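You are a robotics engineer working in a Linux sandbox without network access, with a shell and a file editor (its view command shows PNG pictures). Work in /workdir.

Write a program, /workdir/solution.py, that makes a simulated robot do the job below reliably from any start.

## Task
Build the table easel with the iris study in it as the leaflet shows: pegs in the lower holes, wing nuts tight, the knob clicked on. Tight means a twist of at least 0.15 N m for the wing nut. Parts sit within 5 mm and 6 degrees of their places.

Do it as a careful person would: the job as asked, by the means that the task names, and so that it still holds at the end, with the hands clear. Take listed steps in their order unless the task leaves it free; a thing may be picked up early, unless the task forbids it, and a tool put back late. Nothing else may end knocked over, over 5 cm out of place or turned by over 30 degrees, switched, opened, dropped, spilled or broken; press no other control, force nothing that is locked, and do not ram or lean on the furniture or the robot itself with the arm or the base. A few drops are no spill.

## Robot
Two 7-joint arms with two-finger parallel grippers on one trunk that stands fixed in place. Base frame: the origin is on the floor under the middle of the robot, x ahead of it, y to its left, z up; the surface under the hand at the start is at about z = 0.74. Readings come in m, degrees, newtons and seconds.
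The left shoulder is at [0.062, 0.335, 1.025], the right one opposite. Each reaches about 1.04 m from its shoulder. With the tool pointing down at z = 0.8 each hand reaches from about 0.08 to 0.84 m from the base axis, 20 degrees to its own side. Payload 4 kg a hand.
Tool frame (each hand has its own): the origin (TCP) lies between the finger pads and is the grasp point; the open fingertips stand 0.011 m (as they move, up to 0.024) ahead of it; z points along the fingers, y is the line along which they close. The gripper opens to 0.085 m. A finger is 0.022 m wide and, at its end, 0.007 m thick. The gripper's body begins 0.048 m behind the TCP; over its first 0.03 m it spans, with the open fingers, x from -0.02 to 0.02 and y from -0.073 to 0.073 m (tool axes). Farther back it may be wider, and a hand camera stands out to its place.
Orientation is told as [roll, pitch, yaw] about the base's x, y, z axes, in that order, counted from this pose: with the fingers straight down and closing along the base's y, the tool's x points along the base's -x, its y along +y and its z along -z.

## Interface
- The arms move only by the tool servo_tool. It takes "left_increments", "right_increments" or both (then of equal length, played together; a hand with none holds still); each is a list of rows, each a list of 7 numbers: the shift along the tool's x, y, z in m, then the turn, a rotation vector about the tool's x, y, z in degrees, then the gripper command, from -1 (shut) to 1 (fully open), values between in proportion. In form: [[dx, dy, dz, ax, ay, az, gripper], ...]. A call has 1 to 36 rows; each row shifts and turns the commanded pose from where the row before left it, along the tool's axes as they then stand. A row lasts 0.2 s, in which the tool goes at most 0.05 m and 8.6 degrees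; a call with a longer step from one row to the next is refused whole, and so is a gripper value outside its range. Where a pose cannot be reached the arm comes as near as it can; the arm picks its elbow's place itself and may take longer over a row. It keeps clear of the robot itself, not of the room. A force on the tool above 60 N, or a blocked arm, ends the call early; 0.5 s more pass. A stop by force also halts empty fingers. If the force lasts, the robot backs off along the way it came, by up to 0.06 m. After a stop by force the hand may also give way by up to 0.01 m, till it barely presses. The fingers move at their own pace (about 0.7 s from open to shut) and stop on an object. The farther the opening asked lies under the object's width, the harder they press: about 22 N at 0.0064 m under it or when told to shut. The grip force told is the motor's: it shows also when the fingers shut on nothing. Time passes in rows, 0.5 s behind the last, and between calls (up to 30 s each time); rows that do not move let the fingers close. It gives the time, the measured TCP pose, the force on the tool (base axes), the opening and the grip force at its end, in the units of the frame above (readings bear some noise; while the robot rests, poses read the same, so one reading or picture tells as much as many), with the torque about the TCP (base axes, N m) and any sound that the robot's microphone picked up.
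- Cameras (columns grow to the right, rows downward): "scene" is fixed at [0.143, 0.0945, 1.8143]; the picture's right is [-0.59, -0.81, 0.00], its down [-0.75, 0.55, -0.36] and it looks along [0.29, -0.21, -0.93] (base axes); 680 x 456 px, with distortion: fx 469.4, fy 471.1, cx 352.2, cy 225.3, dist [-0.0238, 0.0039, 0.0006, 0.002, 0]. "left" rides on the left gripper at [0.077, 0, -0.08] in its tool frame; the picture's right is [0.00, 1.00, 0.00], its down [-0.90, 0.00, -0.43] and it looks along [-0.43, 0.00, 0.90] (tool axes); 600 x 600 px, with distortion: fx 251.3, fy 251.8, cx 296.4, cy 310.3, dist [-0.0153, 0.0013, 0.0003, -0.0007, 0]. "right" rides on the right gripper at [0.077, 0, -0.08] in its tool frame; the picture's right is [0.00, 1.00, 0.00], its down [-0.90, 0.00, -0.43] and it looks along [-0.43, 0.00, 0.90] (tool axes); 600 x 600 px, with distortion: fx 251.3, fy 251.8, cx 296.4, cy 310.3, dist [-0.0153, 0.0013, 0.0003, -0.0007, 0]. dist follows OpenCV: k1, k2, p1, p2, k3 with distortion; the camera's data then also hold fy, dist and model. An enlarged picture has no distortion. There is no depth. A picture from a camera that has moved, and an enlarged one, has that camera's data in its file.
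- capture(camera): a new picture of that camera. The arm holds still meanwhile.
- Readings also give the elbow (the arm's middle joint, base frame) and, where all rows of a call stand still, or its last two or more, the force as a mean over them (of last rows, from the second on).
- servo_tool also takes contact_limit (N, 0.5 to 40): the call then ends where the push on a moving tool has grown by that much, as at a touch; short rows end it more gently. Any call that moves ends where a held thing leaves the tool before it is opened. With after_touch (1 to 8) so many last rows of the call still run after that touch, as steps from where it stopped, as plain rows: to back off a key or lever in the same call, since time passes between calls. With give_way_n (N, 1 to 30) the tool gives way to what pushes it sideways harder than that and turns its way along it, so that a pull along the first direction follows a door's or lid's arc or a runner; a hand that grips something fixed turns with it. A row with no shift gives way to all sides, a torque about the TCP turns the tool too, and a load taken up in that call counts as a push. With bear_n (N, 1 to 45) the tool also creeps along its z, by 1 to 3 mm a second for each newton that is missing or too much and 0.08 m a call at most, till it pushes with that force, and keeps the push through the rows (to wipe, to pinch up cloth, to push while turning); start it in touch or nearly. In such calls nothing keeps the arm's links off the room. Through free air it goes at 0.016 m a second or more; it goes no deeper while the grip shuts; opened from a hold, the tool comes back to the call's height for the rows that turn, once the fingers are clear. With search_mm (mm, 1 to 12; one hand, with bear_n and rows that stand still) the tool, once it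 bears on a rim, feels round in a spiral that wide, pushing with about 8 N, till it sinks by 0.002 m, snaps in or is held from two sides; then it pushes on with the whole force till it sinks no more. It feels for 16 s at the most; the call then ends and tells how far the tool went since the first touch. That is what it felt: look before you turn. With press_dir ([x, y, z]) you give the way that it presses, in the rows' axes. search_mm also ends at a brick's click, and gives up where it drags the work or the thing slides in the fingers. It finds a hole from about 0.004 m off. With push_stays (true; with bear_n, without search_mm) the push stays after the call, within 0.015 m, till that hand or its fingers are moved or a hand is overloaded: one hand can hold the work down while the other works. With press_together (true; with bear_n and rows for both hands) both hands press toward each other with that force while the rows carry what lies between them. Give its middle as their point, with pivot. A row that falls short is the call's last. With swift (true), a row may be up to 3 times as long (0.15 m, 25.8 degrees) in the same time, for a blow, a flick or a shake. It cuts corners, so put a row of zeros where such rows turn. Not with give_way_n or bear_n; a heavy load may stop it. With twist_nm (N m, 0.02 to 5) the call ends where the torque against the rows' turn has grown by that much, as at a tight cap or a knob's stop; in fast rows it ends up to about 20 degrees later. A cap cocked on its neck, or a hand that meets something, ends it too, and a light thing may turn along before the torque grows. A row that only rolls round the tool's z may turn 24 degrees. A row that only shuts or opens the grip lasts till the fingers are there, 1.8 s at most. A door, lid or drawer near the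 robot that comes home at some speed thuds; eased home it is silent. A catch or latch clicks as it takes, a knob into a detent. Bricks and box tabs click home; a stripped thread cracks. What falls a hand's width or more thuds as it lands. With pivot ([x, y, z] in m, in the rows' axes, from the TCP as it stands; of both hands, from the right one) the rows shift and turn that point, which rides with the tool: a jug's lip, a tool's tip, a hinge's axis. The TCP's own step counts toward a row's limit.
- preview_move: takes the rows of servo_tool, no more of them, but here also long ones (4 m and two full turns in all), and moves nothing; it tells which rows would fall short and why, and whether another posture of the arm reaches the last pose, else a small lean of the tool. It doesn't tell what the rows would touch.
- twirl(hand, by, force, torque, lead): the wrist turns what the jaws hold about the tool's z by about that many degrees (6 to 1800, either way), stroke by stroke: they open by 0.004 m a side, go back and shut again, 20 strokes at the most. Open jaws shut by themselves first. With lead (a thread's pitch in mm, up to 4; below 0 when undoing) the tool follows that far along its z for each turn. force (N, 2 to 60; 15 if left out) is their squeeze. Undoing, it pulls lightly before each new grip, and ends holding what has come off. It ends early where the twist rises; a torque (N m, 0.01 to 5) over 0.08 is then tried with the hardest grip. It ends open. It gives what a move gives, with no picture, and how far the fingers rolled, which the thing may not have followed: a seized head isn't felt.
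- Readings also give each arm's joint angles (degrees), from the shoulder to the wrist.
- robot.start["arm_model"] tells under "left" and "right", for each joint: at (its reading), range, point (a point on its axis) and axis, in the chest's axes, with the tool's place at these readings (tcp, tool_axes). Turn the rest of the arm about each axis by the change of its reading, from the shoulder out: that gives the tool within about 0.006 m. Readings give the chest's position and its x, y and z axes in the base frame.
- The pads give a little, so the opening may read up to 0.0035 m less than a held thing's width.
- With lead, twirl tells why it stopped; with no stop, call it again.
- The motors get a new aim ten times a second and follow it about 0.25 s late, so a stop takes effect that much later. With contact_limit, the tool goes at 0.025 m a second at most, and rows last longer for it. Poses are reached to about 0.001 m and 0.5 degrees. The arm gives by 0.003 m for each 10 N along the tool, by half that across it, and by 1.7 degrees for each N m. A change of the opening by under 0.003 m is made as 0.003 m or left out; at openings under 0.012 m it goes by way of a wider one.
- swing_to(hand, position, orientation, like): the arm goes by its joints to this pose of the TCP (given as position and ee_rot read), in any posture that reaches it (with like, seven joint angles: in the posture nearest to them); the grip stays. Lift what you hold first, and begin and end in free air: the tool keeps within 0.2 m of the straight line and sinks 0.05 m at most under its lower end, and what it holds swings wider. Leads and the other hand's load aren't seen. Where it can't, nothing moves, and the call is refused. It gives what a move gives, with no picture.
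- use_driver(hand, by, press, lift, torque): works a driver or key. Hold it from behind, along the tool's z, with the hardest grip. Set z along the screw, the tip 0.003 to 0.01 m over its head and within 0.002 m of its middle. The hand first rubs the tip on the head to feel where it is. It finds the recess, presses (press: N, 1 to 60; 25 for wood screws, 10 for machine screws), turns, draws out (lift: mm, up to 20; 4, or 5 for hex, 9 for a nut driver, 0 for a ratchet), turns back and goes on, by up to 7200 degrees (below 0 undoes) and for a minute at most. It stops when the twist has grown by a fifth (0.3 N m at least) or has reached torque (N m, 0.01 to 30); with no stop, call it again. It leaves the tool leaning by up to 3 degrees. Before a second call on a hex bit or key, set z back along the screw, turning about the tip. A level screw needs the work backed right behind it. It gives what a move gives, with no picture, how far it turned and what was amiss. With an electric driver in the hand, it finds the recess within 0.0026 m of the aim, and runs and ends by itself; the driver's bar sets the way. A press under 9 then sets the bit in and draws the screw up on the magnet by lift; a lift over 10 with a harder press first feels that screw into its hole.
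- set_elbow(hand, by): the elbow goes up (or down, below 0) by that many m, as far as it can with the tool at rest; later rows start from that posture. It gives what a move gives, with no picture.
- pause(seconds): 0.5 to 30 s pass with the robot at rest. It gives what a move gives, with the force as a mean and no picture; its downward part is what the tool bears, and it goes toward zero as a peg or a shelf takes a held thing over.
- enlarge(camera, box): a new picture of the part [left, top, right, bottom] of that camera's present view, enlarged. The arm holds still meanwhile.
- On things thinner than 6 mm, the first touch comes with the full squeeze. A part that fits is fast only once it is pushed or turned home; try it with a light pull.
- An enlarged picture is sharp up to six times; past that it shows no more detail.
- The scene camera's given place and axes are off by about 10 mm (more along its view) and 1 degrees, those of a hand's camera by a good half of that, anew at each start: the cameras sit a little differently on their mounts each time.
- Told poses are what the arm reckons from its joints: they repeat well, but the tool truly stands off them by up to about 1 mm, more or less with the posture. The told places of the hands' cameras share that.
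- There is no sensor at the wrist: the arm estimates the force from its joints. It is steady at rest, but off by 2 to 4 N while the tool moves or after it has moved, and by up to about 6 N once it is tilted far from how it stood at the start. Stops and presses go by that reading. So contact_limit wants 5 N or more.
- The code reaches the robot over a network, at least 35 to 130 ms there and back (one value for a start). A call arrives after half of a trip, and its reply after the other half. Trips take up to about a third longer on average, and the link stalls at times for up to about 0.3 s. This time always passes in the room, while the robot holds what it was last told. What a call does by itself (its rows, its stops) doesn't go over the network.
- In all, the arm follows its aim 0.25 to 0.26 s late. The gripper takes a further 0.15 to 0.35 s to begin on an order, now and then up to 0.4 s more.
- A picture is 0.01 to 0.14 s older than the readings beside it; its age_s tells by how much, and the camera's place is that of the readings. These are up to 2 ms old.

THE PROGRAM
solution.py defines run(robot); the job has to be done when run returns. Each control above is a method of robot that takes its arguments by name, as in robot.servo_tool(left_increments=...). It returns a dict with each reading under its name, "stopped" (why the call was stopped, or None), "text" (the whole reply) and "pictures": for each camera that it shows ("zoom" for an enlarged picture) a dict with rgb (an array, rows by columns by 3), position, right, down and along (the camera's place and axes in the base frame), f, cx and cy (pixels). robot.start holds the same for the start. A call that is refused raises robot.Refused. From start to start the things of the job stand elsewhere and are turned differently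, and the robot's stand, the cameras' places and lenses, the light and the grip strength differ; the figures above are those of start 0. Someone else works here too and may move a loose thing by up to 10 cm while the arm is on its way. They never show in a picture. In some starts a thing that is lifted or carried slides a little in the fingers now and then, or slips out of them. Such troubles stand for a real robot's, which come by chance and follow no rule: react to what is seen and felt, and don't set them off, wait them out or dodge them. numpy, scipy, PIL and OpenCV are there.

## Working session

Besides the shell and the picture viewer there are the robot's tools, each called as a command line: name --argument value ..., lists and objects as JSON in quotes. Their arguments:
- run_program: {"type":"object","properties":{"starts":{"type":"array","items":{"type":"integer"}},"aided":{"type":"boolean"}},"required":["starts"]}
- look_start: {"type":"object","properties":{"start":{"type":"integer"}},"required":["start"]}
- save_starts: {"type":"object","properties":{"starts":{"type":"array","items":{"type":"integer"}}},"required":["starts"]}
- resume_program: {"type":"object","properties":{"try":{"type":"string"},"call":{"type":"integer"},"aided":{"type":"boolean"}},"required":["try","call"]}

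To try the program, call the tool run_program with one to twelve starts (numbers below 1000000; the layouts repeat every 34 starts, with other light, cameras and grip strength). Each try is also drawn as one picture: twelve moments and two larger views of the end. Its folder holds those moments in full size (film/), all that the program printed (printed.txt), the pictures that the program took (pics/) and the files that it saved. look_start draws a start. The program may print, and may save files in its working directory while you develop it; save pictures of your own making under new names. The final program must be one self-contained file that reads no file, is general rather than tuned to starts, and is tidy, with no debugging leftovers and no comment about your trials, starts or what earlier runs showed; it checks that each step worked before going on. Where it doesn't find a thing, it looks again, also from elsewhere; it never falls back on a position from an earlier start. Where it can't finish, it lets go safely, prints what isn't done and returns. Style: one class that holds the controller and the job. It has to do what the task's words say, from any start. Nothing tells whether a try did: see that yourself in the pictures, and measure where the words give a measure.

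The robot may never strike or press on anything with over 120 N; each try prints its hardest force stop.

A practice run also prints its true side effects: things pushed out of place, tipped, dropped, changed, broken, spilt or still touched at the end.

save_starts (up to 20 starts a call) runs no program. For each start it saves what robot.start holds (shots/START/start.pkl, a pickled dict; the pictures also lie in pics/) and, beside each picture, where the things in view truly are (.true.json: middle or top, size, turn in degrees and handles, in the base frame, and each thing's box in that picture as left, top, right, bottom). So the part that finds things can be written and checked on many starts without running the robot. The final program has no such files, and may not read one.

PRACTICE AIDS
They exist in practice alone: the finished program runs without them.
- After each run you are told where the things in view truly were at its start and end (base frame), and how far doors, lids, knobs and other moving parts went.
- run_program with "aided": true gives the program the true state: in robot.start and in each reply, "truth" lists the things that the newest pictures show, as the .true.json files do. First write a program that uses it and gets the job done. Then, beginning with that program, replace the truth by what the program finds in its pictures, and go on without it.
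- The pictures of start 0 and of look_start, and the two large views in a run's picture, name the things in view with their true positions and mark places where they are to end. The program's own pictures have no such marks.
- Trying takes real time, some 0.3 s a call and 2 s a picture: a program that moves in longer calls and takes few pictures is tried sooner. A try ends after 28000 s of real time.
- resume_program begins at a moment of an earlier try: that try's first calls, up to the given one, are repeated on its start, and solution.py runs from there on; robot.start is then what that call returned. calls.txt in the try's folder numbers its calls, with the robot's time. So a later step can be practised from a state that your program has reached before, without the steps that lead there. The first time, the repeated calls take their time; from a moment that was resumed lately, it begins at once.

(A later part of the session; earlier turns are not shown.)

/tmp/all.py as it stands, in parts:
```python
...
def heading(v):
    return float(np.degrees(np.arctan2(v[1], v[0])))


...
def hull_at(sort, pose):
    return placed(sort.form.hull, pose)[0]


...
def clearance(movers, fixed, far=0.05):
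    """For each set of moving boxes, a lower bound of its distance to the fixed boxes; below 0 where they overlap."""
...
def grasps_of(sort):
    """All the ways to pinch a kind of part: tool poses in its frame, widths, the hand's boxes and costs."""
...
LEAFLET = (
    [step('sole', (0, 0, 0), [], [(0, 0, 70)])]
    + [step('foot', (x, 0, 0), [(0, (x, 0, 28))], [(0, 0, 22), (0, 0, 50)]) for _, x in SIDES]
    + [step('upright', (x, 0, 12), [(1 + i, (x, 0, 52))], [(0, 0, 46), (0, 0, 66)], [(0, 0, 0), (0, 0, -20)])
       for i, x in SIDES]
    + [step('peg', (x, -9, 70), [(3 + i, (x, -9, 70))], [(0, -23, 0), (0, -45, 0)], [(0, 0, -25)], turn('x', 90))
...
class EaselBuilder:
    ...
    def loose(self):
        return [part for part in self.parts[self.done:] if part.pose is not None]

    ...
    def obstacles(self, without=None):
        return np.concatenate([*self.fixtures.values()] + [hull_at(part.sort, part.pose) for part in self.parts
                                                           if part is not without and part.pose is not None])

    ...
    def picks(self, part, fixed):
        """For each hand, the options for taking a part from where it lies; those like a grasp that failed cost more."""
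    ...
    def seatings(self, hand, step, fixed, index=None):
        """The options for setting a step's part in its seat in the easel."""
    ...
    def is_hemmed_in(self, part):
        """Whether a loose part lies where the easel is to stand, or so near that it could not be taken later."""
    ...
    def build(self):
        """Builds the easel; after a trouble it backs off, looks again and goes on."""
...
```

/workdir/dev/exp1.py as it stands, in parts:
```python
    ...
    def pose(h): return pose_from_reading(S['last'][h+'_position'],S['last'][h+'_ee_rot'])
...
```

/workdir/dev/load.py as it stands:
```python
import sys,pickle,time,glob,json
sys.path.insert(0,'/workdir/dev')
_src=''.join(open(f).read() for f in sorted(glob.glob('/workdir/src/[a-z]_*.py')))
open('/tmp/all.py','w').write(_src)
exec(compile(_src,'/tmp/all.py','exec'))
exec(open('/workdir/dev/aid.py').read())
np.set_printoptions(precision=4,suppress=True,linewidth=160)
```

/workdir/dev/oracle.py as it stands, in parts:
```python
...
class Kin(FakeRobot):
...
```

```bash
cd /workdir && cat src/s_handle.py
```

```text
    # ------------------------------------------------------------ taking parts and laying them down

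    def pick(self, move):
        """Takes a part from the table and lifts it."""
        hand, part, opening = move.hand, move.part, min(move.width + FINGER_ROOM, WIDE_OPEN)
        self.park(self.other(hand))
        hand.opening = min(hand.opening, opening)
        planned = part.pose @ move.tool
        self.travel(hand, moved(planned, LIFT * UP), move.pick)
        self.look_over(hand, part)
        self.glance()
        part.shunned.append((hand, move.tool))
        tool = part.pose @ move.tool
        way = [moved(tool, height * UP) for height in (0.05, 0.03, 0.015, 0.0)]
        gap = clearance(placed(hand_boxes(move.width, FINGER_ROOM), way), self.obstacles(part)).min()
        if gap < -0.0007 or track(hand.arm, self.joints(hand), way) is None:
            raise Trouble(f'the {part.name} has to be taken in another way')
        hand.opening, hand.escape = opening, [way[1], hand.aim]
        self.run_through(hand, [hand.aim, *straight(hand.aim, way[0], 0.02), *straight(way[0], way[1], 0.007)])
        if self.push(hand, moved(tool, -FLOOR_ROOM * UP * (part.name == 'nut'))) > 0.003:
            raise Trouble(f'the fingers met something on their way to the {part.name}')
        self.set_jaws(hand, 0.0)
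        if not -0.0035 < self.reading(hand, 'opening') - move.width < 0.002:
            self.set_jaws(hand, opening)
            self.lose(part)
            raise Trouble(f'the {part.name} did not come between the fingers')
        slip = inverse(self.tool(hand)) @ part.pose @ move.tool
        hand.hold = nudge((slip[0, 3], 0, slip[2, 3], 0, rotation_vector(slip[:3, :3])[1], 0)) @ inverse(move.tool)
        hand.load, hand.width = part, move.width
        hand.origin = Record(pose=part.pose, tool=tool, joints=move.pick)
        lifted = [moved(hand.aim, height * UP) for height in (0.004, 0.01, 0.025, 0.045, LIFT)]
        self.run_through(hand, lifted)
        hand.escape = []

    def check_hold(self, hand, around=np.zeros((0, 3))):
        """Measures anew how a part sits in the fingers, where it may have slid; returns the view if it can be made out."""
        part = hand.load
        view = self.picture(hand, np.vstack([apply(self.tool(hand) @ hand.hold, corners(part.sort.form.bounds)), around]), 20)
        part.pose = view.tool @ hand.hold
        pace = min(np.ptp(part.sort.form.bounds, axis=1).max() / 8, 0.008)
        starts = [start for side in (-1, 1) for start in (shift(x=side * pace), shift(z=side * pace), turn('y', side * 7))]
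        pads = view.tool @ shift(0, 0, fingertip(hand.width) - 0.008)
        result = self.refit([view], [part], pads, (3, 0.4, 3, 0.4, 4, 0.4), starts, 0.6 * pace)
        if result.count > 8 and result.share < 0.45:
            return None
        hand.hold = inverse(view.tool) @ part.pose
        return view

    def let_go(self, hand, way_out):
        part, hand.load = hand.load, None
        part.pose, hand.escape = self.tool(hand) @ hand.hold, [moved(hand.aim, way_out)]
        self.set_jaws(hand, hand.width + FINGER_ROOM)
        self.run_through(hand, [moved(hand.aim, way_out * share) for share in (0.06, 0.15, 0.3, 0.5, 0.75, 1)])
        hand.escape = []

    def lay(self, hand, goal, grasp, joints, lean=np.eye(4)):
        """Sets the held part down on the table, where it rights itself from its lean."""
        part = hand.load
        self.travel(hand, moved(goal @ grasp, LIFT * UP), joints)
        tool = goal @ inverse(hand.hold) if self.check_hold(hand) else goal @ grasp
        if apart(tool, goal @ grasp)[1] > 15 or track(hand.arm, self.joints(hand), straight(hand.aim, tool)) is None:
            tool = goal @ grasp
        spare = min(lowest(placed(hand_boxes(hand.width), tool))[0] - FLOOR_ROOM,
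                    lowest(placed(part.sort.form.hull, tool @ hand.hold))[0] + 0.001) - self.height
        tool, hand.escape = moved(tool, -min(spare, 0.001) * UP), [hand.aim]
        above = moved(tool, 0.05 * UP)
        self.run_through(hand, straight(hand.aim, above) + straight(above, moved(tool, 0.02 * UP), 0.015))
        self.push(hand, tool)
        self.let_go(hand, LIFT * UP)
        drift = self.centre(part) - apply(goal, part.sort.form.middle)
        part.pose, part.layings = moved(goal @ inverse(lean), drift * (1, 1, 0)), part.layings + 1
        self.look_over(hand, part)

    # ------------------------------------------------------------ seating a part

    def level(self):
        """Draws the measured easel toward its true form, standing flat on the table."""
        flat = shift(*self.site[:2, 3], self.height) @ turn('z', heading(self.site[:3, 0]))
        for part, step in zip(self.built(), LEAFLET):
            local = inverse(self.site) @ part.pose
            part.pose = flat @ (local if part.name == 'nut' else between(step.seat, local, 0.5))
        self.site, self.cover = flat, None

    def target(self, step):
        """The easel's frame as the parts that take a step's part tell it."""
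        frames = [self.parts[number].pose @ inverse(LEAFLET[number].seat) for number, _ in step.mates]
        if len(frames) == 1:
            return frames[0]
        points = [apply(each, point) for each, (_, point) in zip(frames, step.mates)]
        middle = np.mean([point for _, point in step.mates], 0)
        return shift(*np.mean(points, 0)) @ turn('z', heading(points[1] - points[0])) @ shift(*-middle)

    def before_seat(self, move, offset):
        """The tool's pose with the held part at an offset from its seat."""
        return self.target(move.step) @ shift(*offset) @ move.step.seat @ move.turn @ inverse(move.hand.hold)

    def entries(self, step):
        """Points round the places where a step's part enters the easel."""
        return np.concatenate([apply(self.site, point + corners(block(60, 60, 60))) for _, point in step.mates])

    def easel_groups(self):
        return [(self.built(), self.site, PLAY['sole'])] + [
            ([part], part.pose @ shift(0, 0, 0.02 * (part.name in ('upright', 'mast'))), PLAY[part.name])
            for part in self.built()[1:]]

    def measure(self, move, unrest=0.15, shove=0.0):
        """Measures the held part and the easel in one picture, adding to what the last pictures told.

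        Meanwhile the parts may have used that share of their play, and the easel may have been shoved so far.
        """
        hand, part = move.hand, move.part
        points = apply(self.tool(hand) @ hand.hold, corners(part.sort.form.bounds))
        tall = np.ptp(points[:, 2]) > 0.1
        view = self.picture(hand, np.vstack([self.entries(move.step), points[:0] if tall else points]))
        part.pose = view.tool @ hand.hold
        if shove:
            lever = np.sign(move.step.seat[0, 3]) * 0.185
            starts = [turn('z', np.degrees(way / lever)) for way in np.linspace(shove, 0, 3, endpoint=False)]
            self.refit([view], self.built(), self.site @ shift(-0.62 * lever), (1, 1, 0, 0, 0, 0.4), starts, 0.002)
        groups = [([part], view.tool, (1.5, 0.4, 1.5, 0.4, 2, 0.4))] + self.easel_groups()
        if self.cover is not None:
            groups = [(members, pivot, np.multiply(spread, unrest if k else 0.4))
                      for k, (members, pivot, spread) in enumerate(groups)]
        result = self.adjust([view], groups, 0.003, cover=self.cover)
        self.accept(result)
        self.cover, hand.hold = result.cover, inverse(view.tool) @ part.pose
        return result

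    def across(self, step):
        """The two directions across a part's way into its seat, and the direction out of it."""
        out = self.site[:3, :3] @ unit(step.leads[0])
        return np.array([self.site[:3, 0], np.cross(out, self.site[:3, 0])]), out

    def insight(self, move, tool):
        """For each part that takes the held one, how much a picture from this pose would tell of its place."""
        hand, step = move.hand, move.step
        view = Record(**{**vars(hand.lens), 'pose': tool @ hand.camera @ hand.mount,
                         'blockers': [(hand_boxes(hand.width)[:9], tool, 0.0),
                                      (move.part.sort.form.solids, tool @ hand.hold, -0.001)]})
        tables = []
        for number, point in step.mates:
            mate = self.parts[number]
            others = [(part.sort.form.solids, part.pose, -0.0004) for part in self.built() if part is not mate]
            samples = edge_samples(view, mate.sort.form, mate.pose, others, 3)
            points = apply(mate.pose, samples.points)
            near = np.linalg.norm(points - apply(self.site, point), axis=1) < 0.045
            rows = np.array([((project(view, points + MM * side) - samples.uv) * samples.normal).sum(1)[near]
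                             for side in self.across(step)[0]])
            tables.append(rows @ rows.T)
        return np.array(tables)

    def peek(self, move):
        """Where the held part hides the places it has to enter, looks at them from beside."""
        hand, step = move.hand, move.step
        known = self.insight(move, hand.aim)

        def doubt(tables):
            return (1 / (1 + np.linalg.eigvalsh(tables))).sum()

        if np.linalg.eigvalsh(known).min() > 6:
            return
        outer = self.before_seat(move, step.leads[-1])
        self.run_through(hand, straight(hand.aim, outer, 0.015))
        fixed = np.concatenate([self.obstacles(move.part), self.arm_boxes(self.other(hand))])
        choices = []
        for x, y in itertools.product((-0.14, -0.07, 0, 0.07, 0.14), (-0.06, 0, 0.06)):
            pose = moved(outer, self.site[:3, :3] @ (x, y, 0))
            way = straight(outer, pose, 0.01)
            path = track(hand.arm, self.joints(hand), way[3::4] + way[-1:])
            boxes = np.concatenate([placed(hand_boxes(hand.width), way), placed(move.part.sort.form.hull, way @ hand.hold)], 1)
            if path is not None and path[:, 3].min() > 15 and clearance(boxes, fixed).min() > 0.01:
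                choices.append((pose, self.insight(move, pose)))
        for _ in range(2):
            pose, tables = min(choices, key=lambda choice: doubt(known + choice[1]), default=(outer, 0))
            if np.linalg.eigvalsh(known).min() > 6 or doubt(known + tables) > 0.7 * doubt(known):
                break
            self.run_through(hand, straight(hand.aim, outer, 0.03) + straight(outer, pose, 0.03))
            hand.escape, known = [outer], known + tables
            self.measure(move)
        self.run_through(hand, straight(hand.aim, self.before_seat(move, step.leads[-1]), 0.03))

    def approach(self, move):
        """Brings the held part before its seat, and measures both."""
        hand, step = move.hand, move.step
        lead = self.site[:3, :3] @ step.leads[-1]
        self.travel(hand, moved(move.goal @ move.tool, lead), move.place)
        self.level()
        view = self.check_hold(hand, self.entries(step))
        if view is None:
            raise Trouble(f'the {move.part.name} sits askew in the fingers')
        result = self.refit([view], self.built(), self.site, (3, 3, 1, 0, 0, 1.5), [], 0.006)
        if result.count > 20 and result.share < 0.5:
            raise Trouble('the easel is not where it was')
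        self.level()
        way = [self.before_seat(move, offset) for offset in (*step.leads[::-1], (0, 0, 0))]
        if (clearance(placed(hand_boxes(hand.width), way), self.obstacles(move.part)).min() < -0.002
                or track(hand.arm, self.joints(hand), way) is None):
            raise Trouble(f'the {move.part.name} cannot be seated as it sits in the fingers')
        hand.escape = [way[0]]
        self.run_through(hand, straight(hand.aim, way[0], 0.01) + straight(way[0], way[1], 0.01))
        self.measure(move)
        self.peek(move)
        self.run_through(hand, straight(hand.aim, self.before_seat(move, step.leads[0]), 0.01))

    def off_seat(self, move):
        """How far the held part is from its seat."""
        return (self.tool(move.hand) - self.before_seat(move, (0, 0, 0)))[:3, 3]

    def drive(self, move, offset):
        """Pushes the held part gently along its way, so far off its middle; returns where it caught, if it did.

        A peg that catches shoves the light easel along unfelt. So it goes in by stages, with a look after each.
        """
        hand, peg, out = move.hand, move.step.name == 'peg', self.across(move.step)[1]
        for stage in (0.012, 0.006, -0.0005) if peg else (-0.002,):
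            self.push(hand, moved(self.before_seat(move, (0, 0, 0)), offset + stage * out))
            off = self.off_seat(move)
            if off @ out < max(stage, 0) + 0.0025:
                self.measure(move, 0.7, 0.006 * peg)
                if self.off_seat(move) @ out < max(stage, 0) + (0.0025 if peg else 0.0035):
                    continue
            back = np.linalg.norm(move.step.leads[0]) - self.off_seat(move) @ out if peg else 0.005
            self.run_through(hand, straight(hand.aim, moved(hand.aim, back * out), 0.005))
            self.measure(move, 0.7, -0.006 * peg)
            return off
        return None

    def insert(self, move):
        """Brings the held part into its seat; where it catches, tries the likeliest place beside."""
        hand, step = move.hand, move.step
        sides, out = self.across(step)
        sight = sides @ unit(apply(self.site, step.mates[0][1]) - (hand.aim @ hand.camera)[:3, 3])
        doubt = 0.00087 ** 2 * (np.eye(2) + 2 * np.outer(sight, sight))
        offsets = plane_grid(np.zeros(3), 0.00301, 0.0001)[..., :2]
        belief = (1 + (offsets @ np.linalg.inv(doubt) * offsets).sum(2)) ** -2.5
        self.measure(move)
        for attempt in range(10):
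            chance = ndimage.gaussian_filter(ndimage.uniform_filter(belief, 11), 2.5)
            offset = offsets.reshape(-1, 2)[chance.argmax()] @ sides
            aim = moved(self.before_seat(move, (0, 0, 0)), offset + out * (self.off_seat(move) @ out))
            hand.escape = [self.before_seat(move, lead) for lead in step.leads]
            for _ in range(1 if attempt else 2):
                self.run_through(hand, [moved(aim, out * more * MM) for more in (5, 5, 2, -1)])
            self.run_through(hand, [moved(aim, 0.003 * out)] * 2)
            caught = self.drive(move, offset)
            if caught is None:
                return
            belief *= 1 - 0.85 / (1 + np.exp((np.abs(offsets - sides @ caught).max(2) - 0.0005) / 0.0001))
        raise Trouble(f'the {move.part.name} does not go into its seat')

    def enter(self, part):
        """Counts a part as built in."""
        number = self.number(part)
        self.parts[number], self.parts[self.done] = self.parts[self.done], part
        seat = self.site @ LEAFLET[self.done].seat
        if part.name != 'nut':
            part.pose = min(part.pose @ part.sort.alike, key=lambda pose: apart(pose, seat)[1])
        self.done += 1

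    def seat(self, move):
        hand, part = move.hand, move.part
        self.approach(move)
        self.insert(move)
        self.let_go(hand, move.exit)
        self.enter(part)
        if not self.is_seated([self.picture(hand, apply(part.pose, corners(part.sort.form.bounds + (-0.03, 0.03))))]):
            raise Trouble(f'the {part.name} is not seen in its seat')

    def is_seated(self, views):
        """Measures the easel in the views; tells whether nothing speaks against its last part being in its seat."""
        part, step = self.built()[-1], LEAFLET[self.done - 1]
        result = self.adjust(views, self.easel_groups(), 0.003)
        count, share = result.seen[id(part)]
        if count >= 12 and share < 0.4:
            return False
        self.accept(result)
        return np.linalg.norm((part.pose - self.site @ step.seat)[:2, 3]) < 0.005

    # ------------------------------------------------------------ making fast

    def see_from_above(self, hand, part, heading_doubt):
        """Measures the easel and a part on its top; returns the part's height in the easel."""
        view = self.picture(hand, apply(part.pose, corners(block(70, 70, (-20, 30)))))
        groups = [([part], part.pose, (0.7, 0.7, 1.5, 0, 0, heading_doubt)), (self.built(), self.site, (1.5, 1.5, 0.5, 0, 0, 0.5))]
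        result = self.adjust([view], groups, 0.003)
        if result.seen[id(part)][1] < 0.35:
            raise Trouble(f'the {part.name} is not seen in its seat')
        self.accept(result)
        return (inverse(self.site) @ part.pose)[2, 3]

    def tighten(self, nut):
        """Turns a wing nut down with the pads as paddles, half a turn a stroke, till the twist is well over what is asked."""
        def spot():
            return np.array([*nut.pose[:2, 3], self.site[2, 3] + PADDLE_HEIGHT])

        def centred():
            """The pose straight over the nut, with the tool's heading as it is."""
            return shift(*spot()) @ turn('z', heading(-hand.aim[:3, 0])) @ frame(FINGERS_DOWN) @ shift(0, 0, -fingertip(0.01))

        wings = heading(nut.pose[:3, 0])
        stand = self.from_above(spot(), (wings, wings + 180), self.obstacles(nut), CLEAR_OF_WINGS, (-45, 140))
        if stand is None:
            raise Trouble('the nut is out of reach from above')
        hand = stand.hand
        self.bring(hand, moved(stand.pose, 0.025 * UP), stand.joints)
        self.set_jaws(hand, CLEAR_OF_WINGS)
        self.see_from_above(hand, nut, 8)
        hand.escape = [hand.aim]
        self.run_through(hand, [moved(centred(), 0.018 * UP)])
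        if self.push(hand, centred()) > 0.003:
            raise Trouble('the fingers met something beside the nut')
        self.set_jaws(hand, PADDLE_OPENING)
        strokes, wary, turned = 0, 0, max(90 - self.joints(hand)[6], 0)
        for _ in range(120):
            if turned > (230 if wary else 170):
                strokes, turned = strokes + 1, turned - 180
                nut.pose = (shift(*nut.pose[:2, 3], max(nut.pose[2, 3] - 0.0005, self.site[2, 3] + TIGHT_HEIGHT))
                            @ turn('z', heading(hand.aim[:3, 0]) + 32))
                back = [(0, CLEAR_OF_WINGS)] + [(-22.5, CLEAR_OF_WINGS)] * 8
                if strokes % 4 == 1:
                    self.twist(hand, back)
                    self.see_from_above(hand, nut, 10)
                    self.run_through(hand, [moved(centred(), 0.003 * UP), centred()])
                    back = []
                self.twist(hand, back + [(0, PADDLE_OPENING)])
            if wary:
                angle, stopped = self.twist(hand, [(5, PADDLE_OPENING), (0, PADDLE_OPENING)])
            else:
                rows = int((180 - turned) / 20.5) + 1
                angle, stopped = self.twist(hand, [((180 - turned) / rows, PADDLE_OPENING)] * rows, twist_nm=0.25)
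            squeeze, turned = self.reading(hand, 'gripper_force'), turned + angle
            if squeeze > TIGHT_SQUEEZE or strokes > 20:
                break
            if stopped:
                self.run_through(hand, [centred()])
            wary = 4 if stopped or squeeze > 1.6 else max(wary - 1, 0)
        nut.pose = shift(*nut.pose[:2, 3], self.site[2, 3] + TIGHT_HEIGHT) @ turn('z', heading(hand.aim[:3, 0]) + 38)
        self.set_jaws(hand, CLEAR_OF_WINGS)
        self.run_through(hand, straight(hand.aim, moved(hand.aim, 0.03 * UP), 0.01))
        hand.escape = []
        if self.see_from_above(hand, nut, 12) > TIGHT_HEIGHT + 0.002 or squeeze <= TIGHT_SQUEEZE:
            raise Trouble('the nut is not tight yet')
        nut.fast = True

    def click_on(self, knob):
        """Presses the knob down with the shut fingertips till it clicks."""
        def spot():
            return apply(knob.pose, (0, 0, knob.sort.form.bounds[2, 1]))

        stand = self.from_above(spot(), range(0, 360, 15), self.obstacles(knob), 0.0)
        if stand is None:
            raise Trouble('the knob is out of reach from above')
        hand, planned = stand.hand, spot()
        self.bring(hand, moved(stand.pose, 0.025 * UP), stand.joints)
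        self.see_from_above(hand, knob, 0)
        self.set_jaws(hand, 0.0)
        pose, hand.escape = moved(stand.pose, spot() - planned), [hand.aim]
        self.run_through(hand, [moved(pose, height * UP) for height in (0.02, 0.012, 0.005)])
        self.push(hand, moved(pose, -0.002 * UP))
        for _ in range(14):
            if self.clicked or self.reading(hand, 'force')[2] > 32:
                break
            self.run_through(hand, [moved(hand.aim, -0.0015 * UP)] * 3)
        pressed = self.reading(hand, 'force')[2] > 32
        self.run_through(hand, straight(hand.aim, hand.escape[0], 0.01))
        hand.escape = []
        self.set_jaws(hand, CLEAR_OF_WINGS)
        self.see_from_above(hand, knob, 0)
        if not self.clicked and not pressed:
            raise Trouble('the knob has not clicked')
        knob.fast = True
```

```bash
cd /workdir && export OMP_NUM_THREADS=1; (python3 dev/oracle.py 2 v > /tmp/o2.txt 2>&1 &); python3 dev/oracle.py 6 v > /tmp/o6.txt 2>&1; sleep 3; grep -v "site " /tmp/o6.txt | cut -c1-220 | head -70; echo; grep -v "site " /tmp/o2.txt | cut -c1-220 | tail -32
```

```text
   t=6 peg right stage 2.63 (0.571,-0.145,0.766) tilt 0 dir 12 camup -0.0 | (0.392,-0.115,0.766) tilt 0 dir -30 camup -0.0 cpu 10.5
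   t=24 clamp right stage 0.82 (0.477,-0.057,0.763) tilt 0 dir -45 camup -0.0 | (0.457,-0.094,0.763) tilt 0 dir -60 camup -0.0 cpu 11.6
   t=39 foot right seat 0.85 (0.666,-0.026,0.797) tilt 0 dir -45 camup -0.0 | (0.554,-0.036,0.797) tilt 0 dir -136 camup -0.0 cpu 12.3
        insight [ 78.4 100.4] peeks 0
   t=62 foot right seat 0.25 (0.719,-0.193,0.797) tilt 0 dir -130 camup -0.0 | (0.671,-0.118,0.797) tilt 0 dir -136 camup -0.0 cpu 13.0
        insight [53.4 62. ] peeks 0
   t=84 upright left seat 2.07 (0.503,0.046,0.767) tilt 45 dir -130 camup 0.7 | (0.558,-0.032,0.871) tilt 45 dir 44 camup -0.7 cpu 14.1
        insight [ 88.  237.6] peeks 0
   t=114 upright right stage 4.8 (0.822,-0.266,0.769) tilt 30 dir 71 camup 0.5 | (0.415,-0.054,0.769) tilt 30 dir 50 camup 0.5 cpu 14.8
   t=141 upright right seat 2.48 (0.453,-0.008,0.769) tilt 30 dir -130 camup -0.5 | (0.655,-0.134,0.842) tilt 60 dir 44 camup 0.9 cpu 15.5
        insight [56.  65.4] peeks 0
   t=173 peg right seat 2.59 (0.385,-0.111,0.768) tilt 15 dir -30 camup -0.3 | (0.544,-0.032,0.829) tilt 33 dir -18 camup -0.2 cpu 16.1
        insight [ 10.1 224.2] peeks 0
   t=200 peg right seat 2.27 (0.591,-0.303,0.768) tilt 15 dir 81 camup 0.3 | (0.656,-0.148,0.829) tilt 33 dir 106 camup 0.2 cpu 16.5
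        insight [ 0.  23.2] peeks 1
   t=231 trough right seat 0.81 (0.442,0.143,0.765) tilt 0 dir -134 camup -0.0 | (0.582,-0.126,0.785) tilt 0 dir 134 camup -0.0 cpu 17.2
        insight [  2.7  18.6 203.5 359.2] peeks 1
   t=264 ledge right stage 5.15 (0.908,-0.303,0.764) tilt 30 dir 19 camup 0.5 | (0.491,0.039,0.764) tilt 30 dir 40 camup 0.5 cpu 18.0
   t=295 ledge left seat 3.64 (0.606,0.136,0.764) tilt 30 dir -140 camup -0.5 | (0.552,-0.015,0.841) tilt 30 dir -46 camup -0.5 cpu 18.8
        insight [ 17.8 150.8   0.    0. ] peeks 1
   t=345 rail right seat 1.56 (0.755,-0.364,0.766) tilt 0 dir -177 camup -0.0 | (0.630,-0.080,0.956) tilt 0 dir 134 camup -0.0 cpu 19.6
        insight [0. 0. 0. 0.] peeks 1
With 10 parts in place: there is no way to bring the nut to its seat.
With 10 parts in place: there is no way to bring the nut to its seat.
With 10 parts in place: there is no way to bring the nut to its seat.
With 10 parts in place: there is no way to bring the nut to its seat.
With 10 parts in place: there is no way to bring the nut to its seat.
With 10 parts in place: there is no way to bring the nut to its seat.
With 10 parts in place: there is no way to bring the nut to its seat.
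With 10 parts in place: there is no way to bring the nut to its seat.
With 10 parts in place: there is no way to bring the nut to its seat.
With 10 parts in place: there is no way to bring the nut to its seat.
Not done: nut, nut, mast, study, clamp, knob.

        insight [ 62.1 264.3] peeks 0
   t=109 foot right seat 0.41 (0.766,-0.162,0.777) tilt 15 dir -38 camup 0.3 | (0.660,-0.179,0.777) tilt 15 dir -30 camup 0.3 cpu 11.6
        insight [ 95.7 265.9] peeks 0
   t=134 upright left seat 2.35 (0.517,0.076,0.767) tilt 45 dir -135 camup -0.7 | (0.558,-0.099,0.871) tilt 45 dir -120 camup 0.7 cpu 12.2
        insight [17.4 30.5] peeks 0
   t=175 upright right stage 2.3 (0.815,-0.248,0.768) tilt 15 dir 33 camup 0.3 | (0.509,0.027,0.768) tilt 15 dir 50 camup 0.3 cpu 12.7
   t=205 upright right seat 2.26 (0.517,0.037,0.768) tilt 15 dir -130 camup -0.3 | (0.661,-0.202,0.848) tilt 75 dir 60 camup 1.0 cpu 13.0
        insight [21.3 69.4] peeks 0
   t=233 peg left seat 2.82 (0.465,-0.089,0.768) tilt 15 dir 30 camup -0.3 | (0.526,-0.134,0.829) tilt 33 dir -2 camup -0.2 cpu 13.2
        insight [ 13.5 225.1] peeks 0
   t=266 peg right seat 2.79 (0.402,-0.077,0.768) tilt 15 dir -10 camup -0.3 | (0.647,-0.204,0.829) tilt 33 dir -2 camup -0.2 cpu 13.5
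        insight [ 10.2 224.7] peeks 0
   t=300 trough right seat 0.84 (0.412,0.085,0.765) tilt 0 dir -134 camup 0.0 | (0.558,-0.196,0.785) tilt 0 dir 150 camup 0.0 cpu 13.9
        insight [161.5 333.1   3.6  38.9] peeks 1
   t=340 ledge right stage 4.68 (0.912,-0.315,0.764) tilt 30 dir 3 camup 0.5 | (0.546,0.075,0.764) tilt 30 dir 60 camup 0.5 cpu 14.4
   t=365 ledge left seat 4.5 (0.603,0.175,0.764) tilt 30 dir -120 camup -0.5 | (0.530,-0.116,0.841) tilt 30 dir -30 camup -0.5 cpu 14.7
        insight [ 17.8 151.9   0.    0. ] peeks 1
   t=419 rail right seat 1.11 (0.722,-0.387,0.766) tilt 0 dir 141 camup 0.0 | (0.622,-0.157,0.956) tilt 0 dir 150 camup 0.0 cpu 15.3
        insight [0. 0. 0. 0.] peeks 1
   t=455 nut right seat 0.66 (0.460,-0.140,0.767) tilt 0 dir 90 camup 0.0 | (0.549,-0.115,0.975) tilt 0 dir 0 camup 0.0 cpu 15.6
        insight [ 2.4 15.8] peeks 1
With 11 parts in place: there is no way to bring the nut to its seat.
With 11 parts in place: there is no way to bring the nut to its seat.
With 11 parts in place: there is no way to bring the nut to its seat.
With 11 parts in place: there is no way to bring the nut to its seat.
With 11 parts in place: there is no way to bring the nut to its seat.
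With 11 parts in place: there is no way to bring the nut to its seat.
With 11 parts in place: there is no way to bring the nut to its seat.
With 11 parts in place: there is no way to bring the nut to its seat.
With 11 parts in place: there is no way to bring the nut to its seat.
With 11 parts in place: there is no way to bring the nut to its seat.
Not done: nut, mast, study, clamp, knob.
```

```bash
cd /workdir && export OMP_NUM_THREADS=1; cat > dev/dbg1.py <<'EOF'
src=open('/workdir/dev/oracle.py').read().split("if __name__")[0]; exec(src)
n=int(sys.argv[1])
class D(Oracle):
    def plan(s):
        try: return super().plan()
        except Trouble:
            step=LEAFLET[s.done]
            for part in s.loose():
                if part.name!=step.name: continue
                fixed=s.obstacles(part)
                print('part',part.pose.round(3),'hemmed',s.is_hemmed_in(part),'site',s.site[:2,3],heading(s.site[:3,0]))
                g=grasps_of(part.sort)
                for p in s.picks(part,fixed): print('picks',p.hand.name,p.index[:30],p.cost[:30,0].round(1))
                for h in s.hands:
                    z=s.seatings(h,step,fixed); print('seat',h.name,np.unique(z.index)[:40],len(z.index))
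                for o in s.parts:
                    if o is not part: print(o.name, round(clearance(hull_at(part.sort,part.pose)[None],hull_at(o.sort,o.pose),.2)[0],3),end=' ')
                print()
                import pickle; pickle.dump((s.site,s.done,[p.pose for p in s.parts]),open('/tmp/st.pkl','wb'))
            raise SystemExit
s=D(Kin(n)); s.n=n; s.t0=time.time(); s.log=[]; s.verbose=False
s.build()
EOF
(python3 dev/dbg1.py 2 > /tmp/o2.txt 2>&1 &); python3 dev/dbg1.py 6; sleep 2; cat /tmp/o2.txt; cat dev/load.py
```

```text
part [[-0.982  0.    -0.191  0.852]
 [-0.191 -0.     0.982 -0.08 ]
 [ 0.     1.     0.     0.746]
 [ 0.     0.     0.     1.   ]] hemmed True site [ 0.62 -0.07] -46.0
picks left [] []
picks right [] []
seat left [ 0  1  3  5  7  8  9 10 11 13 14 15 16 17 19 21 23 25] 234
seat right [ 0  1  3  5  7  8  9 10 11 13 14 15 16 17 19 21 23 25] 220
sole 0.131 foot 0.2 foot 0.099 upright 0.2 upright 0.158 peg 0.2 peg 0.163 trough 0.2 ledge 0.142 rail 0.2 nut 0.028 mast 0.2 study 0.118 clamp 0.2 knob 0.2 
part [[ 0.017 -0.     1.     0.788]
 [ 1.     0.    -0.017 -0.097]
 [ 0.     1.     0.     0.746]
 [ 0.     0.     0.     1.   ]] hemmed True site [ 0.62 -0.07] -46.0
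picks left [] []
picks right [] []
seat left [ 0  1  3  5  7  8  9 10 11 13 14 15 16 17 19 21 23 25] 234
seat right [ 0  1  3  5  7  8  9 10 11 13 14 15 16 17 19 21 23 25] 220
sole 0.077 foot 0.184 foot 0.055 upright 0.2 upright 0.106 peg 0.2 peg 0.111 trough 0.144 ledge 0.089 rail 0.175 nut 0.028 mast 0.2 study 0.119 clamp 0.2 knob 0.2 
part [[-0.682 -0.     0.731  0.855]
 [ 0.731 -0.     0.682 -0.076]
 [ 0.     1.     0.     0.746]
 [ 0.     0.     0.     1.   ]] hemmed False site [ 0.61 -0.15] -30.00000000000001
picks left [] []
picks right [] []
seat left [ 3  5  7  8  9 10 11 13 14 15 16 17] 70
seat right [ 0  1  3  5  7  8  9 10 11 13 14 15 16 17 19 21 23 25] 194
sole 0.175 foot 0.2 foot 0.133 upright 0.2 upright 0.198 peg 0.2 peg 0.2 trough 0.2 ledge 0.185 rail 0.2 nut 0.2 mast 0.2 study 0.16 clamp 0.2 knob 0.2 
import sys,pickle,time,glob,json
sys.path.insert(0,'/workdir/dev')
_src=''.join(open(f).read() for f in sorted(glob.glob('/workdir/src/[a-z]_*.py')))
open('/tmp/all.py','w').write(_src)
exec(compile(_src,'/tmp/all.py','exec'))
exec(open('/workdir/dev/aid.py').read())
np.set_printoptions(precision=4,suppress=True,linewidth=160)
```

```bash
cd /workdir && cat dev/sub.py && cat src/r_survey.py
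```

```text
def sub(f,a,b,n=1):
    f='/workdir/'+f; s=open(f).read(); assert s.count(a)>=1,(f,a[:80]); s=s.replace(a,b) if n==0 else s.replace(a,b,n); open(f,'w').write(s)
def method(f,name,new):
    """replaces a def (method or function) by new text"""
    import re
    f='/workdir/'+f; s=open(f).read()
    m=re.search(r'^( *)(@staticmethod\n *)?def '+name+r'\(',s,re.M); assert m,name
    ind=len(m.group(1)); rest=s[m.end():]
    e=re.search(r'\n\n+(?= {0,%d}\S)'%ind,rest); end=m.end()+(e.start()+1 if e else len(rest))
    s=s[:m.start()]+new.strip('\n')+'\n'+s[end:]; open(f,'w').write(s)

    # ------------------------------------------------------------ surveying the room

    def resting_place(self, hand):
        """A pose and posture beside the trunk in which the arm hides little of the table from the scene camera."""
        side, choices = np.sign(hand.arm.shoulder[1]), []
        watched = apply(inverse(self.scene.pose), plane_grid(self.middle, 0.45, 0.03))
        for angle in (15, 40, 65, 90):
            place = hand.arm.shoulder + apply(turn('z', side * angle), (0.33, 0, 0.09))
            poses = np.array([pose_from_reading(place, (0, 0, side * (angle + yaw))) for yaw in (-30, 10, 50, 90)])
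            joints = postures(hand.arm, poses)
            cost = strain(hand.arm, joints) + np.abs(np.nan_to_num(joints) - self.joints(hand)).max(2) / 300
            for i, k in zip(*np.unravel_index(np.argsort(cost, None)[:4], cost.shape)):
                if np.isfinite(cost[i, k]):
                    mask = silhouette(self.scene, as_blockers(self.arm_boxes(hand, joints[i, k]), 0.0))
                    hides = np.nanmean(look_up(self.scene, mask, watched))
                    choices.append(Record(pose=poses[i], joints=joints[i, k],
                                          cost=cost[i, k] + 12 * hides + abs(angle - 30) / 150))
        return min(choices, key=lambda choice: choice.cost)

    def park(self, hand):
        if apart(self.tool(hand), hand.rest.pose)[0] > 0.02:
            self.travel(hand, hand.rest.pose, hand.rest.joints)

    def bring(self, hand, pose, joints):
        """Takes a hand to a pose over the table, with the other one out of the way."""
        self.park(self.other(hand))
        self.travel(hand, pose, joints)

    def read_room(self, view):
        """Finds the table's edges and the leaflet in a view; tells whether they showed well."""
        corner, lengths = table_corner(view, self.middle, np.arange(-60, 91))
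        spots = plane_grid(self.middle, 0.7, 0.01).reshape(-1, 3)
        local = apply(inverse(corner), spots)
        yaws = heading(corner[:3, 0]) - 90 + np.arange(-36, 37, 2.0)
        board, score = best_places(view, tone_map(view, 'paper') / 0.25, board_outline(),
                                   spots[(local[:, 0] > 0.25) & (local[:, 1] < -0.1)], yaws, 1)[0]
        depth = apply(inverse(corner), board[:3, 3])[0] + 0.19
        self.table = Record(pose=corner, depth=depth)
        self.fixtures['leaflet'] = np.concatenate([placed(block(440, (-8, 30), (-10, 310))[None], board @ BOARD_LEAN)[0],
                                                   placed(block(440, (60, 260), (0, 100))[None], board)[0]])
        self.fixtures['wall'] = placed(block((0, 500), 3000, (-700, 1500))[None], corner @ shift(depth))[0]
        return lengths[0] > 0.25 and lengths[1] > 0.1 and score > 0.5

    def stuff(self, view, tone, without=None):
        """The map of a view that shows where there is such stuff, with the things that are known blanked out."""
        if tone not in view.maps:
            view.maps[tone] = foreground(view, tone, as_blockers(self.fixtures['leaflet'], -0.005), self.height)
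        covered = silhouette(view, as_blockers(self.fixtures.get('rack', ()), -0.002))
        for part in self.parts:
            if part is not without and part.pose is not None:
                if view.maps.get(id(part), [None])[0] is not part.pose:
                    view.maps[id(part)] = part.pose, silhouette(view, [(part.sort.form.solids, part.pose, -0.001)])
                covered |= view.maps[id(part)][1]
        return np.where(covered, np.nan, view.maps[tone])

    def guesses(self, view, name, any_way):
        """Yields the poses in which the outline of a kind of part shows on the table in a view."""
        sort = KINDS[name]
        stuff, points = self.stuff(view, sort.tone), plane_grid(self.middle, 0.75, 0.003)
        for rest in sort.rests if any_way else sort.rests[:1]:
            rest = moved(rest, RACK_FLOOR * UP) if name == 'study' and rest[2, 2] > 0.9 else rest
            outline = outline_of(sort, rest)
            tops = apply(inverse(view.pose), points + outline.points[:, :2, 2].max() * UP)
            spots = points[ndimage.binary_dilation(look_up(view, stuff, tops) > 0.4, iterations=4)]
            spots = spots[self.within(spots) > 0]
            pace = np.clip(np.degrees(0.007 / np.ptp(outline.points[..., :2], axis=(0, 1)).max()), 2, 15)
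            yaws = np.arange(0, 360 if sort.small else 180, pace)
            for place, score in best_places(view, stuff, outline, spots, yaws, 6) if len(spots) else ():
                if score > 0.35:
                    yield place @ rest
                    yield flipped(sort, place @ rest)

    def rated(self, name, pose, views, sag=0.0, without=None):
        """A part fitted to the views from this pose on, with a mark up to 1 for how well it shows in the best two."""
        sort = KINDS[name]
        guess = Record(name=name, sort=sort, pose=pose)
        spread = (3, 3, sag, 0, 0, min(0.4 / np.ptp(sort.form.bounds, axis=1).max(), 12))
        result = self.adjust(views, [([guess], shift(*self.centre(guess)), spread)], 0.005, without=without)
        guess.pose, marks = result.poses[id(guess)], []
        outline = outline_of(sort, guess.pose)
        for view, (count, share) in zip(views, result.support):
            contrast, sight = stands_out(view, self.stuff(view, sort.tone, without), outline)
            if count > 8 and sight > 0.45:
                marks.append(0.6 * share + 0.4 * contrast - 0.3 * max(0.8 - sight, 0))
        guess.mark, guess.sighted, guess.share = float(np.mean(sorted(marks)[-2:] or [0])), bool(marks), result.share
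        sight = self.centre(guess) - views[0].pose[:3, 3]
        guess.pose = moved(guess.pose, sight * (pose[2, 3] - guess.pose[2, 3]) / sight[2])
        return guess

    def is_reversed(self, part, views):
        """Whether the views show a lying part the other way round than it is thought to be."""
        if part.name == 'study':
            return sum(painted(view, part.pose) for view in views) < -0.1
        other, matched = flipped(part.sort, part.pose), []
        if part.sort.small or min(apart(part.pose @ alike, other)[1] for alike in part.sort.alike) < 20:
            return False
        for pose in (part.pose, other):
            guess = Record(sort=part.sort, pose=pose)
            result = self.adjust(views, [([guess], pose, (0.01, 0, 0, 0, 0, 0))], 0.0, without=part)
            matched.append(result.count * (result.share - 0.3))
        return matched[1] > matched[0] + 2

    def detect(self, view, views, least, any_way=False, sag=0.0):
        """Looks in a view for the parts that are missing, the large ones first, and takes those that the views bear out."""
        for small in (False, True):
            names = {part.name for part in self.missing() if part.sort.small == small}
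            found = [self.rated(name, pose, [view], sag) for name in sorted(names) for pose in self.guesses(view, name, any_way)]
            found = [self.rated(guess.name, guess.pose, views, sag) for guess in found if guess.mark > least - 0.12]
            for guess in sorted(found, key=lambda guess: -guess.mark):
                part = next((part for part in self.missing() if part.name == guess.name), None)
                taken = np.concatenate([hull_at(each.sort, each.pose) for each in self.parts
                                        if each.pose is not None] + [self.fixtures['leaflet']])
                if part and guess.mark > least and clearance(placed(guess.sort.form.hull, guess.pose), taken)[0] > -0.003:
                    part.pose, part.last = guess.pose, None
                    if self.is_reversed(part, views):
                        part.pose = flipped(part.sort, part.pose)
                    if part.name == 'study' and 'rack' not in self.fixtures:
                        self.fixtures['rack'] = placed(RACK[None], part.pose)[0]

    def find_room(self):
        """Looks till the table's edges and the leaflet show well, and returns the view that shows them."""
        for hand in (None, None, *self.hands):
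            spot = hand and self.viewpoint([hand], self.middle, 0.5, (), (20, 40))
            if spot:
                self.bring(hand, spot.pose, spot.joints)
            view = self.picture(hand)
            if self.read_room(view):
                return view
        raise Trouble('the table and the leaflet cannot be made out')

    def survey(self):
        """Finds the table, the leaflet and the parts, and how the cameras sit on their mounts."""
        self.fixtures['unseen'] = placed(block((250, 1500), 3000, (0, 940))[None], np.eye(4))[0]
        for hand in self.hands:
            hand.rest = self.resting_place(hand)
        for hand in self.hands:
            self.park(hand)
        overview = self.find_room()
        self.fixtures['unseen'] = placed(block((250, 1500), 3000, (0, 880))[None], np.eye(4))[0]
        tiles = [self.picture(None, apply(self.table.pose @ shift(0.22, y), corners(block(480, 420, (0, 50)))))
                 for y in (-0.17, -0.42, -0.67)]
        views = []
        for hand in self.hands:
            out = (self.middle - hand.arm.shoulder) * (1, 1, 0)
            point = self.middle - unit(out) * max(np.linalg.norm(out) - 0.58, 0)
            views += self.look_around([hand], point, 0.33, ((0, 20), (0, 20), (40,)))
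        for view in views:
            if sum(not part.sort.small for part in self.loose()) < 4:
                self.detect(view, [view], 0.7, sag=8)
        if sum(not part.sort.small for part in self.loose()) < 3:
            raise Trouble('too few parts are in sight')
        self.calibrate(views + tiles, True)
        for part in self.loose():
            self.lose(part)
        self.fixtures.pop('rack', None)
        overview.pose = overview.told @ (overview.hand.mount if overview.hand else self.scene_mount)
        self.read_room(overview)
        for least, view in itertools.product((0.75, 0.65), tiles + views):
            self.detect(view, views + tiles, least)
        self.calibrate(views + tiles, False)
        self.search()
        del self.fixtures['unseen']

    def outlooks(self, near):
        """Yields views from one place after another, first of the table round a point and then of all the rest."""
        for hand in self.hands:
            if apart(self.tool(hand), hand.rest.pose)[0] > 0.02:
                yield self.picture(hand)
        for hand in self.hands:
            self.park(hand)
        yield self.picture(None, near + corners(block(400, 400, (0, 50))))
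        yield from self.look_around(self.hands, near, 0.3, ((0, 20), (20, 40)))
        points = apply(self.table.pose, [(x, y, 0) for x in (0.12, 0.36) for y in np.arange(-0.12, -1.0, -0.22)])
        points = sorted(points, key=lambda point: np.linalg.norm(point - near))
        for hand in self.hands:
            self.park(hand)
        for point in points:
            yield self.picture(None, point + corners(block(340, 340, (0, 50))))
        for point in points:
            yield from self.look_around(self.hands, point, 0.3)

    def search(self):
        """Looks for the missing parts, in whatever way they may lie."""
        if not self.missing():
            return
        near = next((part.last for part in self.missing() if part.last is not None), self.middle)
        views = []
        for view in self.outlooks(np.array([*near[:2], self.height])):
            views = [view, *views[:3]]
            self.detect(view, views, 0.72 if len(views) < 4 else 0.66, any_way=True)
            if not self.missing():
                return
        for part in self.missing():
            part.last = None

    def verify(self, view, parts, least):
        """Takes the loose parts that a view should show and doesn't for lost, and measures those seen from close by."""
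        for part in parts:
            guess = self.rated(part.name, part.pose, [view], without=part)
            if guess.sighted and guess.mark < least:
                self.lose(part)
            elif view.hand and (guess.mark > 0.65 or not guess.sighted and guess.share > 0.7):
                part.pose = guess.pose

    def look_over(self, hand, part):
        """Measures a lying part and its neighbours from close by, and makes sure that it is still there."""
        view = self.picture(hand, apply(part.pose, corners(part.sort.form.bounds + (-0.025, 0.025))))
        near = [each for each in self.loose() if each is not part
                and clearance(hull_at(each.sort, each.pose)[None], hull_at(part.sort, part.pose))[0] < 0.04]
        guesses = [self.rated(part.name, pose, [view], without=part) for pose in lookalikes(part.sort, part.pose)]
        guess = max(guesses, key=lambda guess: guess.share + 0.05 * (guess is guesses[0]))
        if (guess.mark if guess.sighted else guess.share) < 0.5:
            self.lose(part)
            raise Trouble(f'the {part.name} is not where it was')
        part.pose = guess.pose
        if guess is not guesses[0]:
            raise Trouble(f'the {part.name} has rolled')
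        if self.is_reversed(part, [view]):
            part.pose = flipped(part.sort, part.pose)
            raise Trouble(f'the {part.name} lies the other way round')
        self.verify(view, near, 0.35)

    def glance(self):
        """Makes sure with the scene camera that nobody has moved a loose part."""
        parts = self.loose()
        points = np.concatenate([apply(part.pose, corners(part.sort.form.bounds)) for part in parts])
        self.verify(self.picture(None, points), parts, 0.3)
        if len(self.loose()) < len(parts):
            raise Trouble('a part is not where it was')
```

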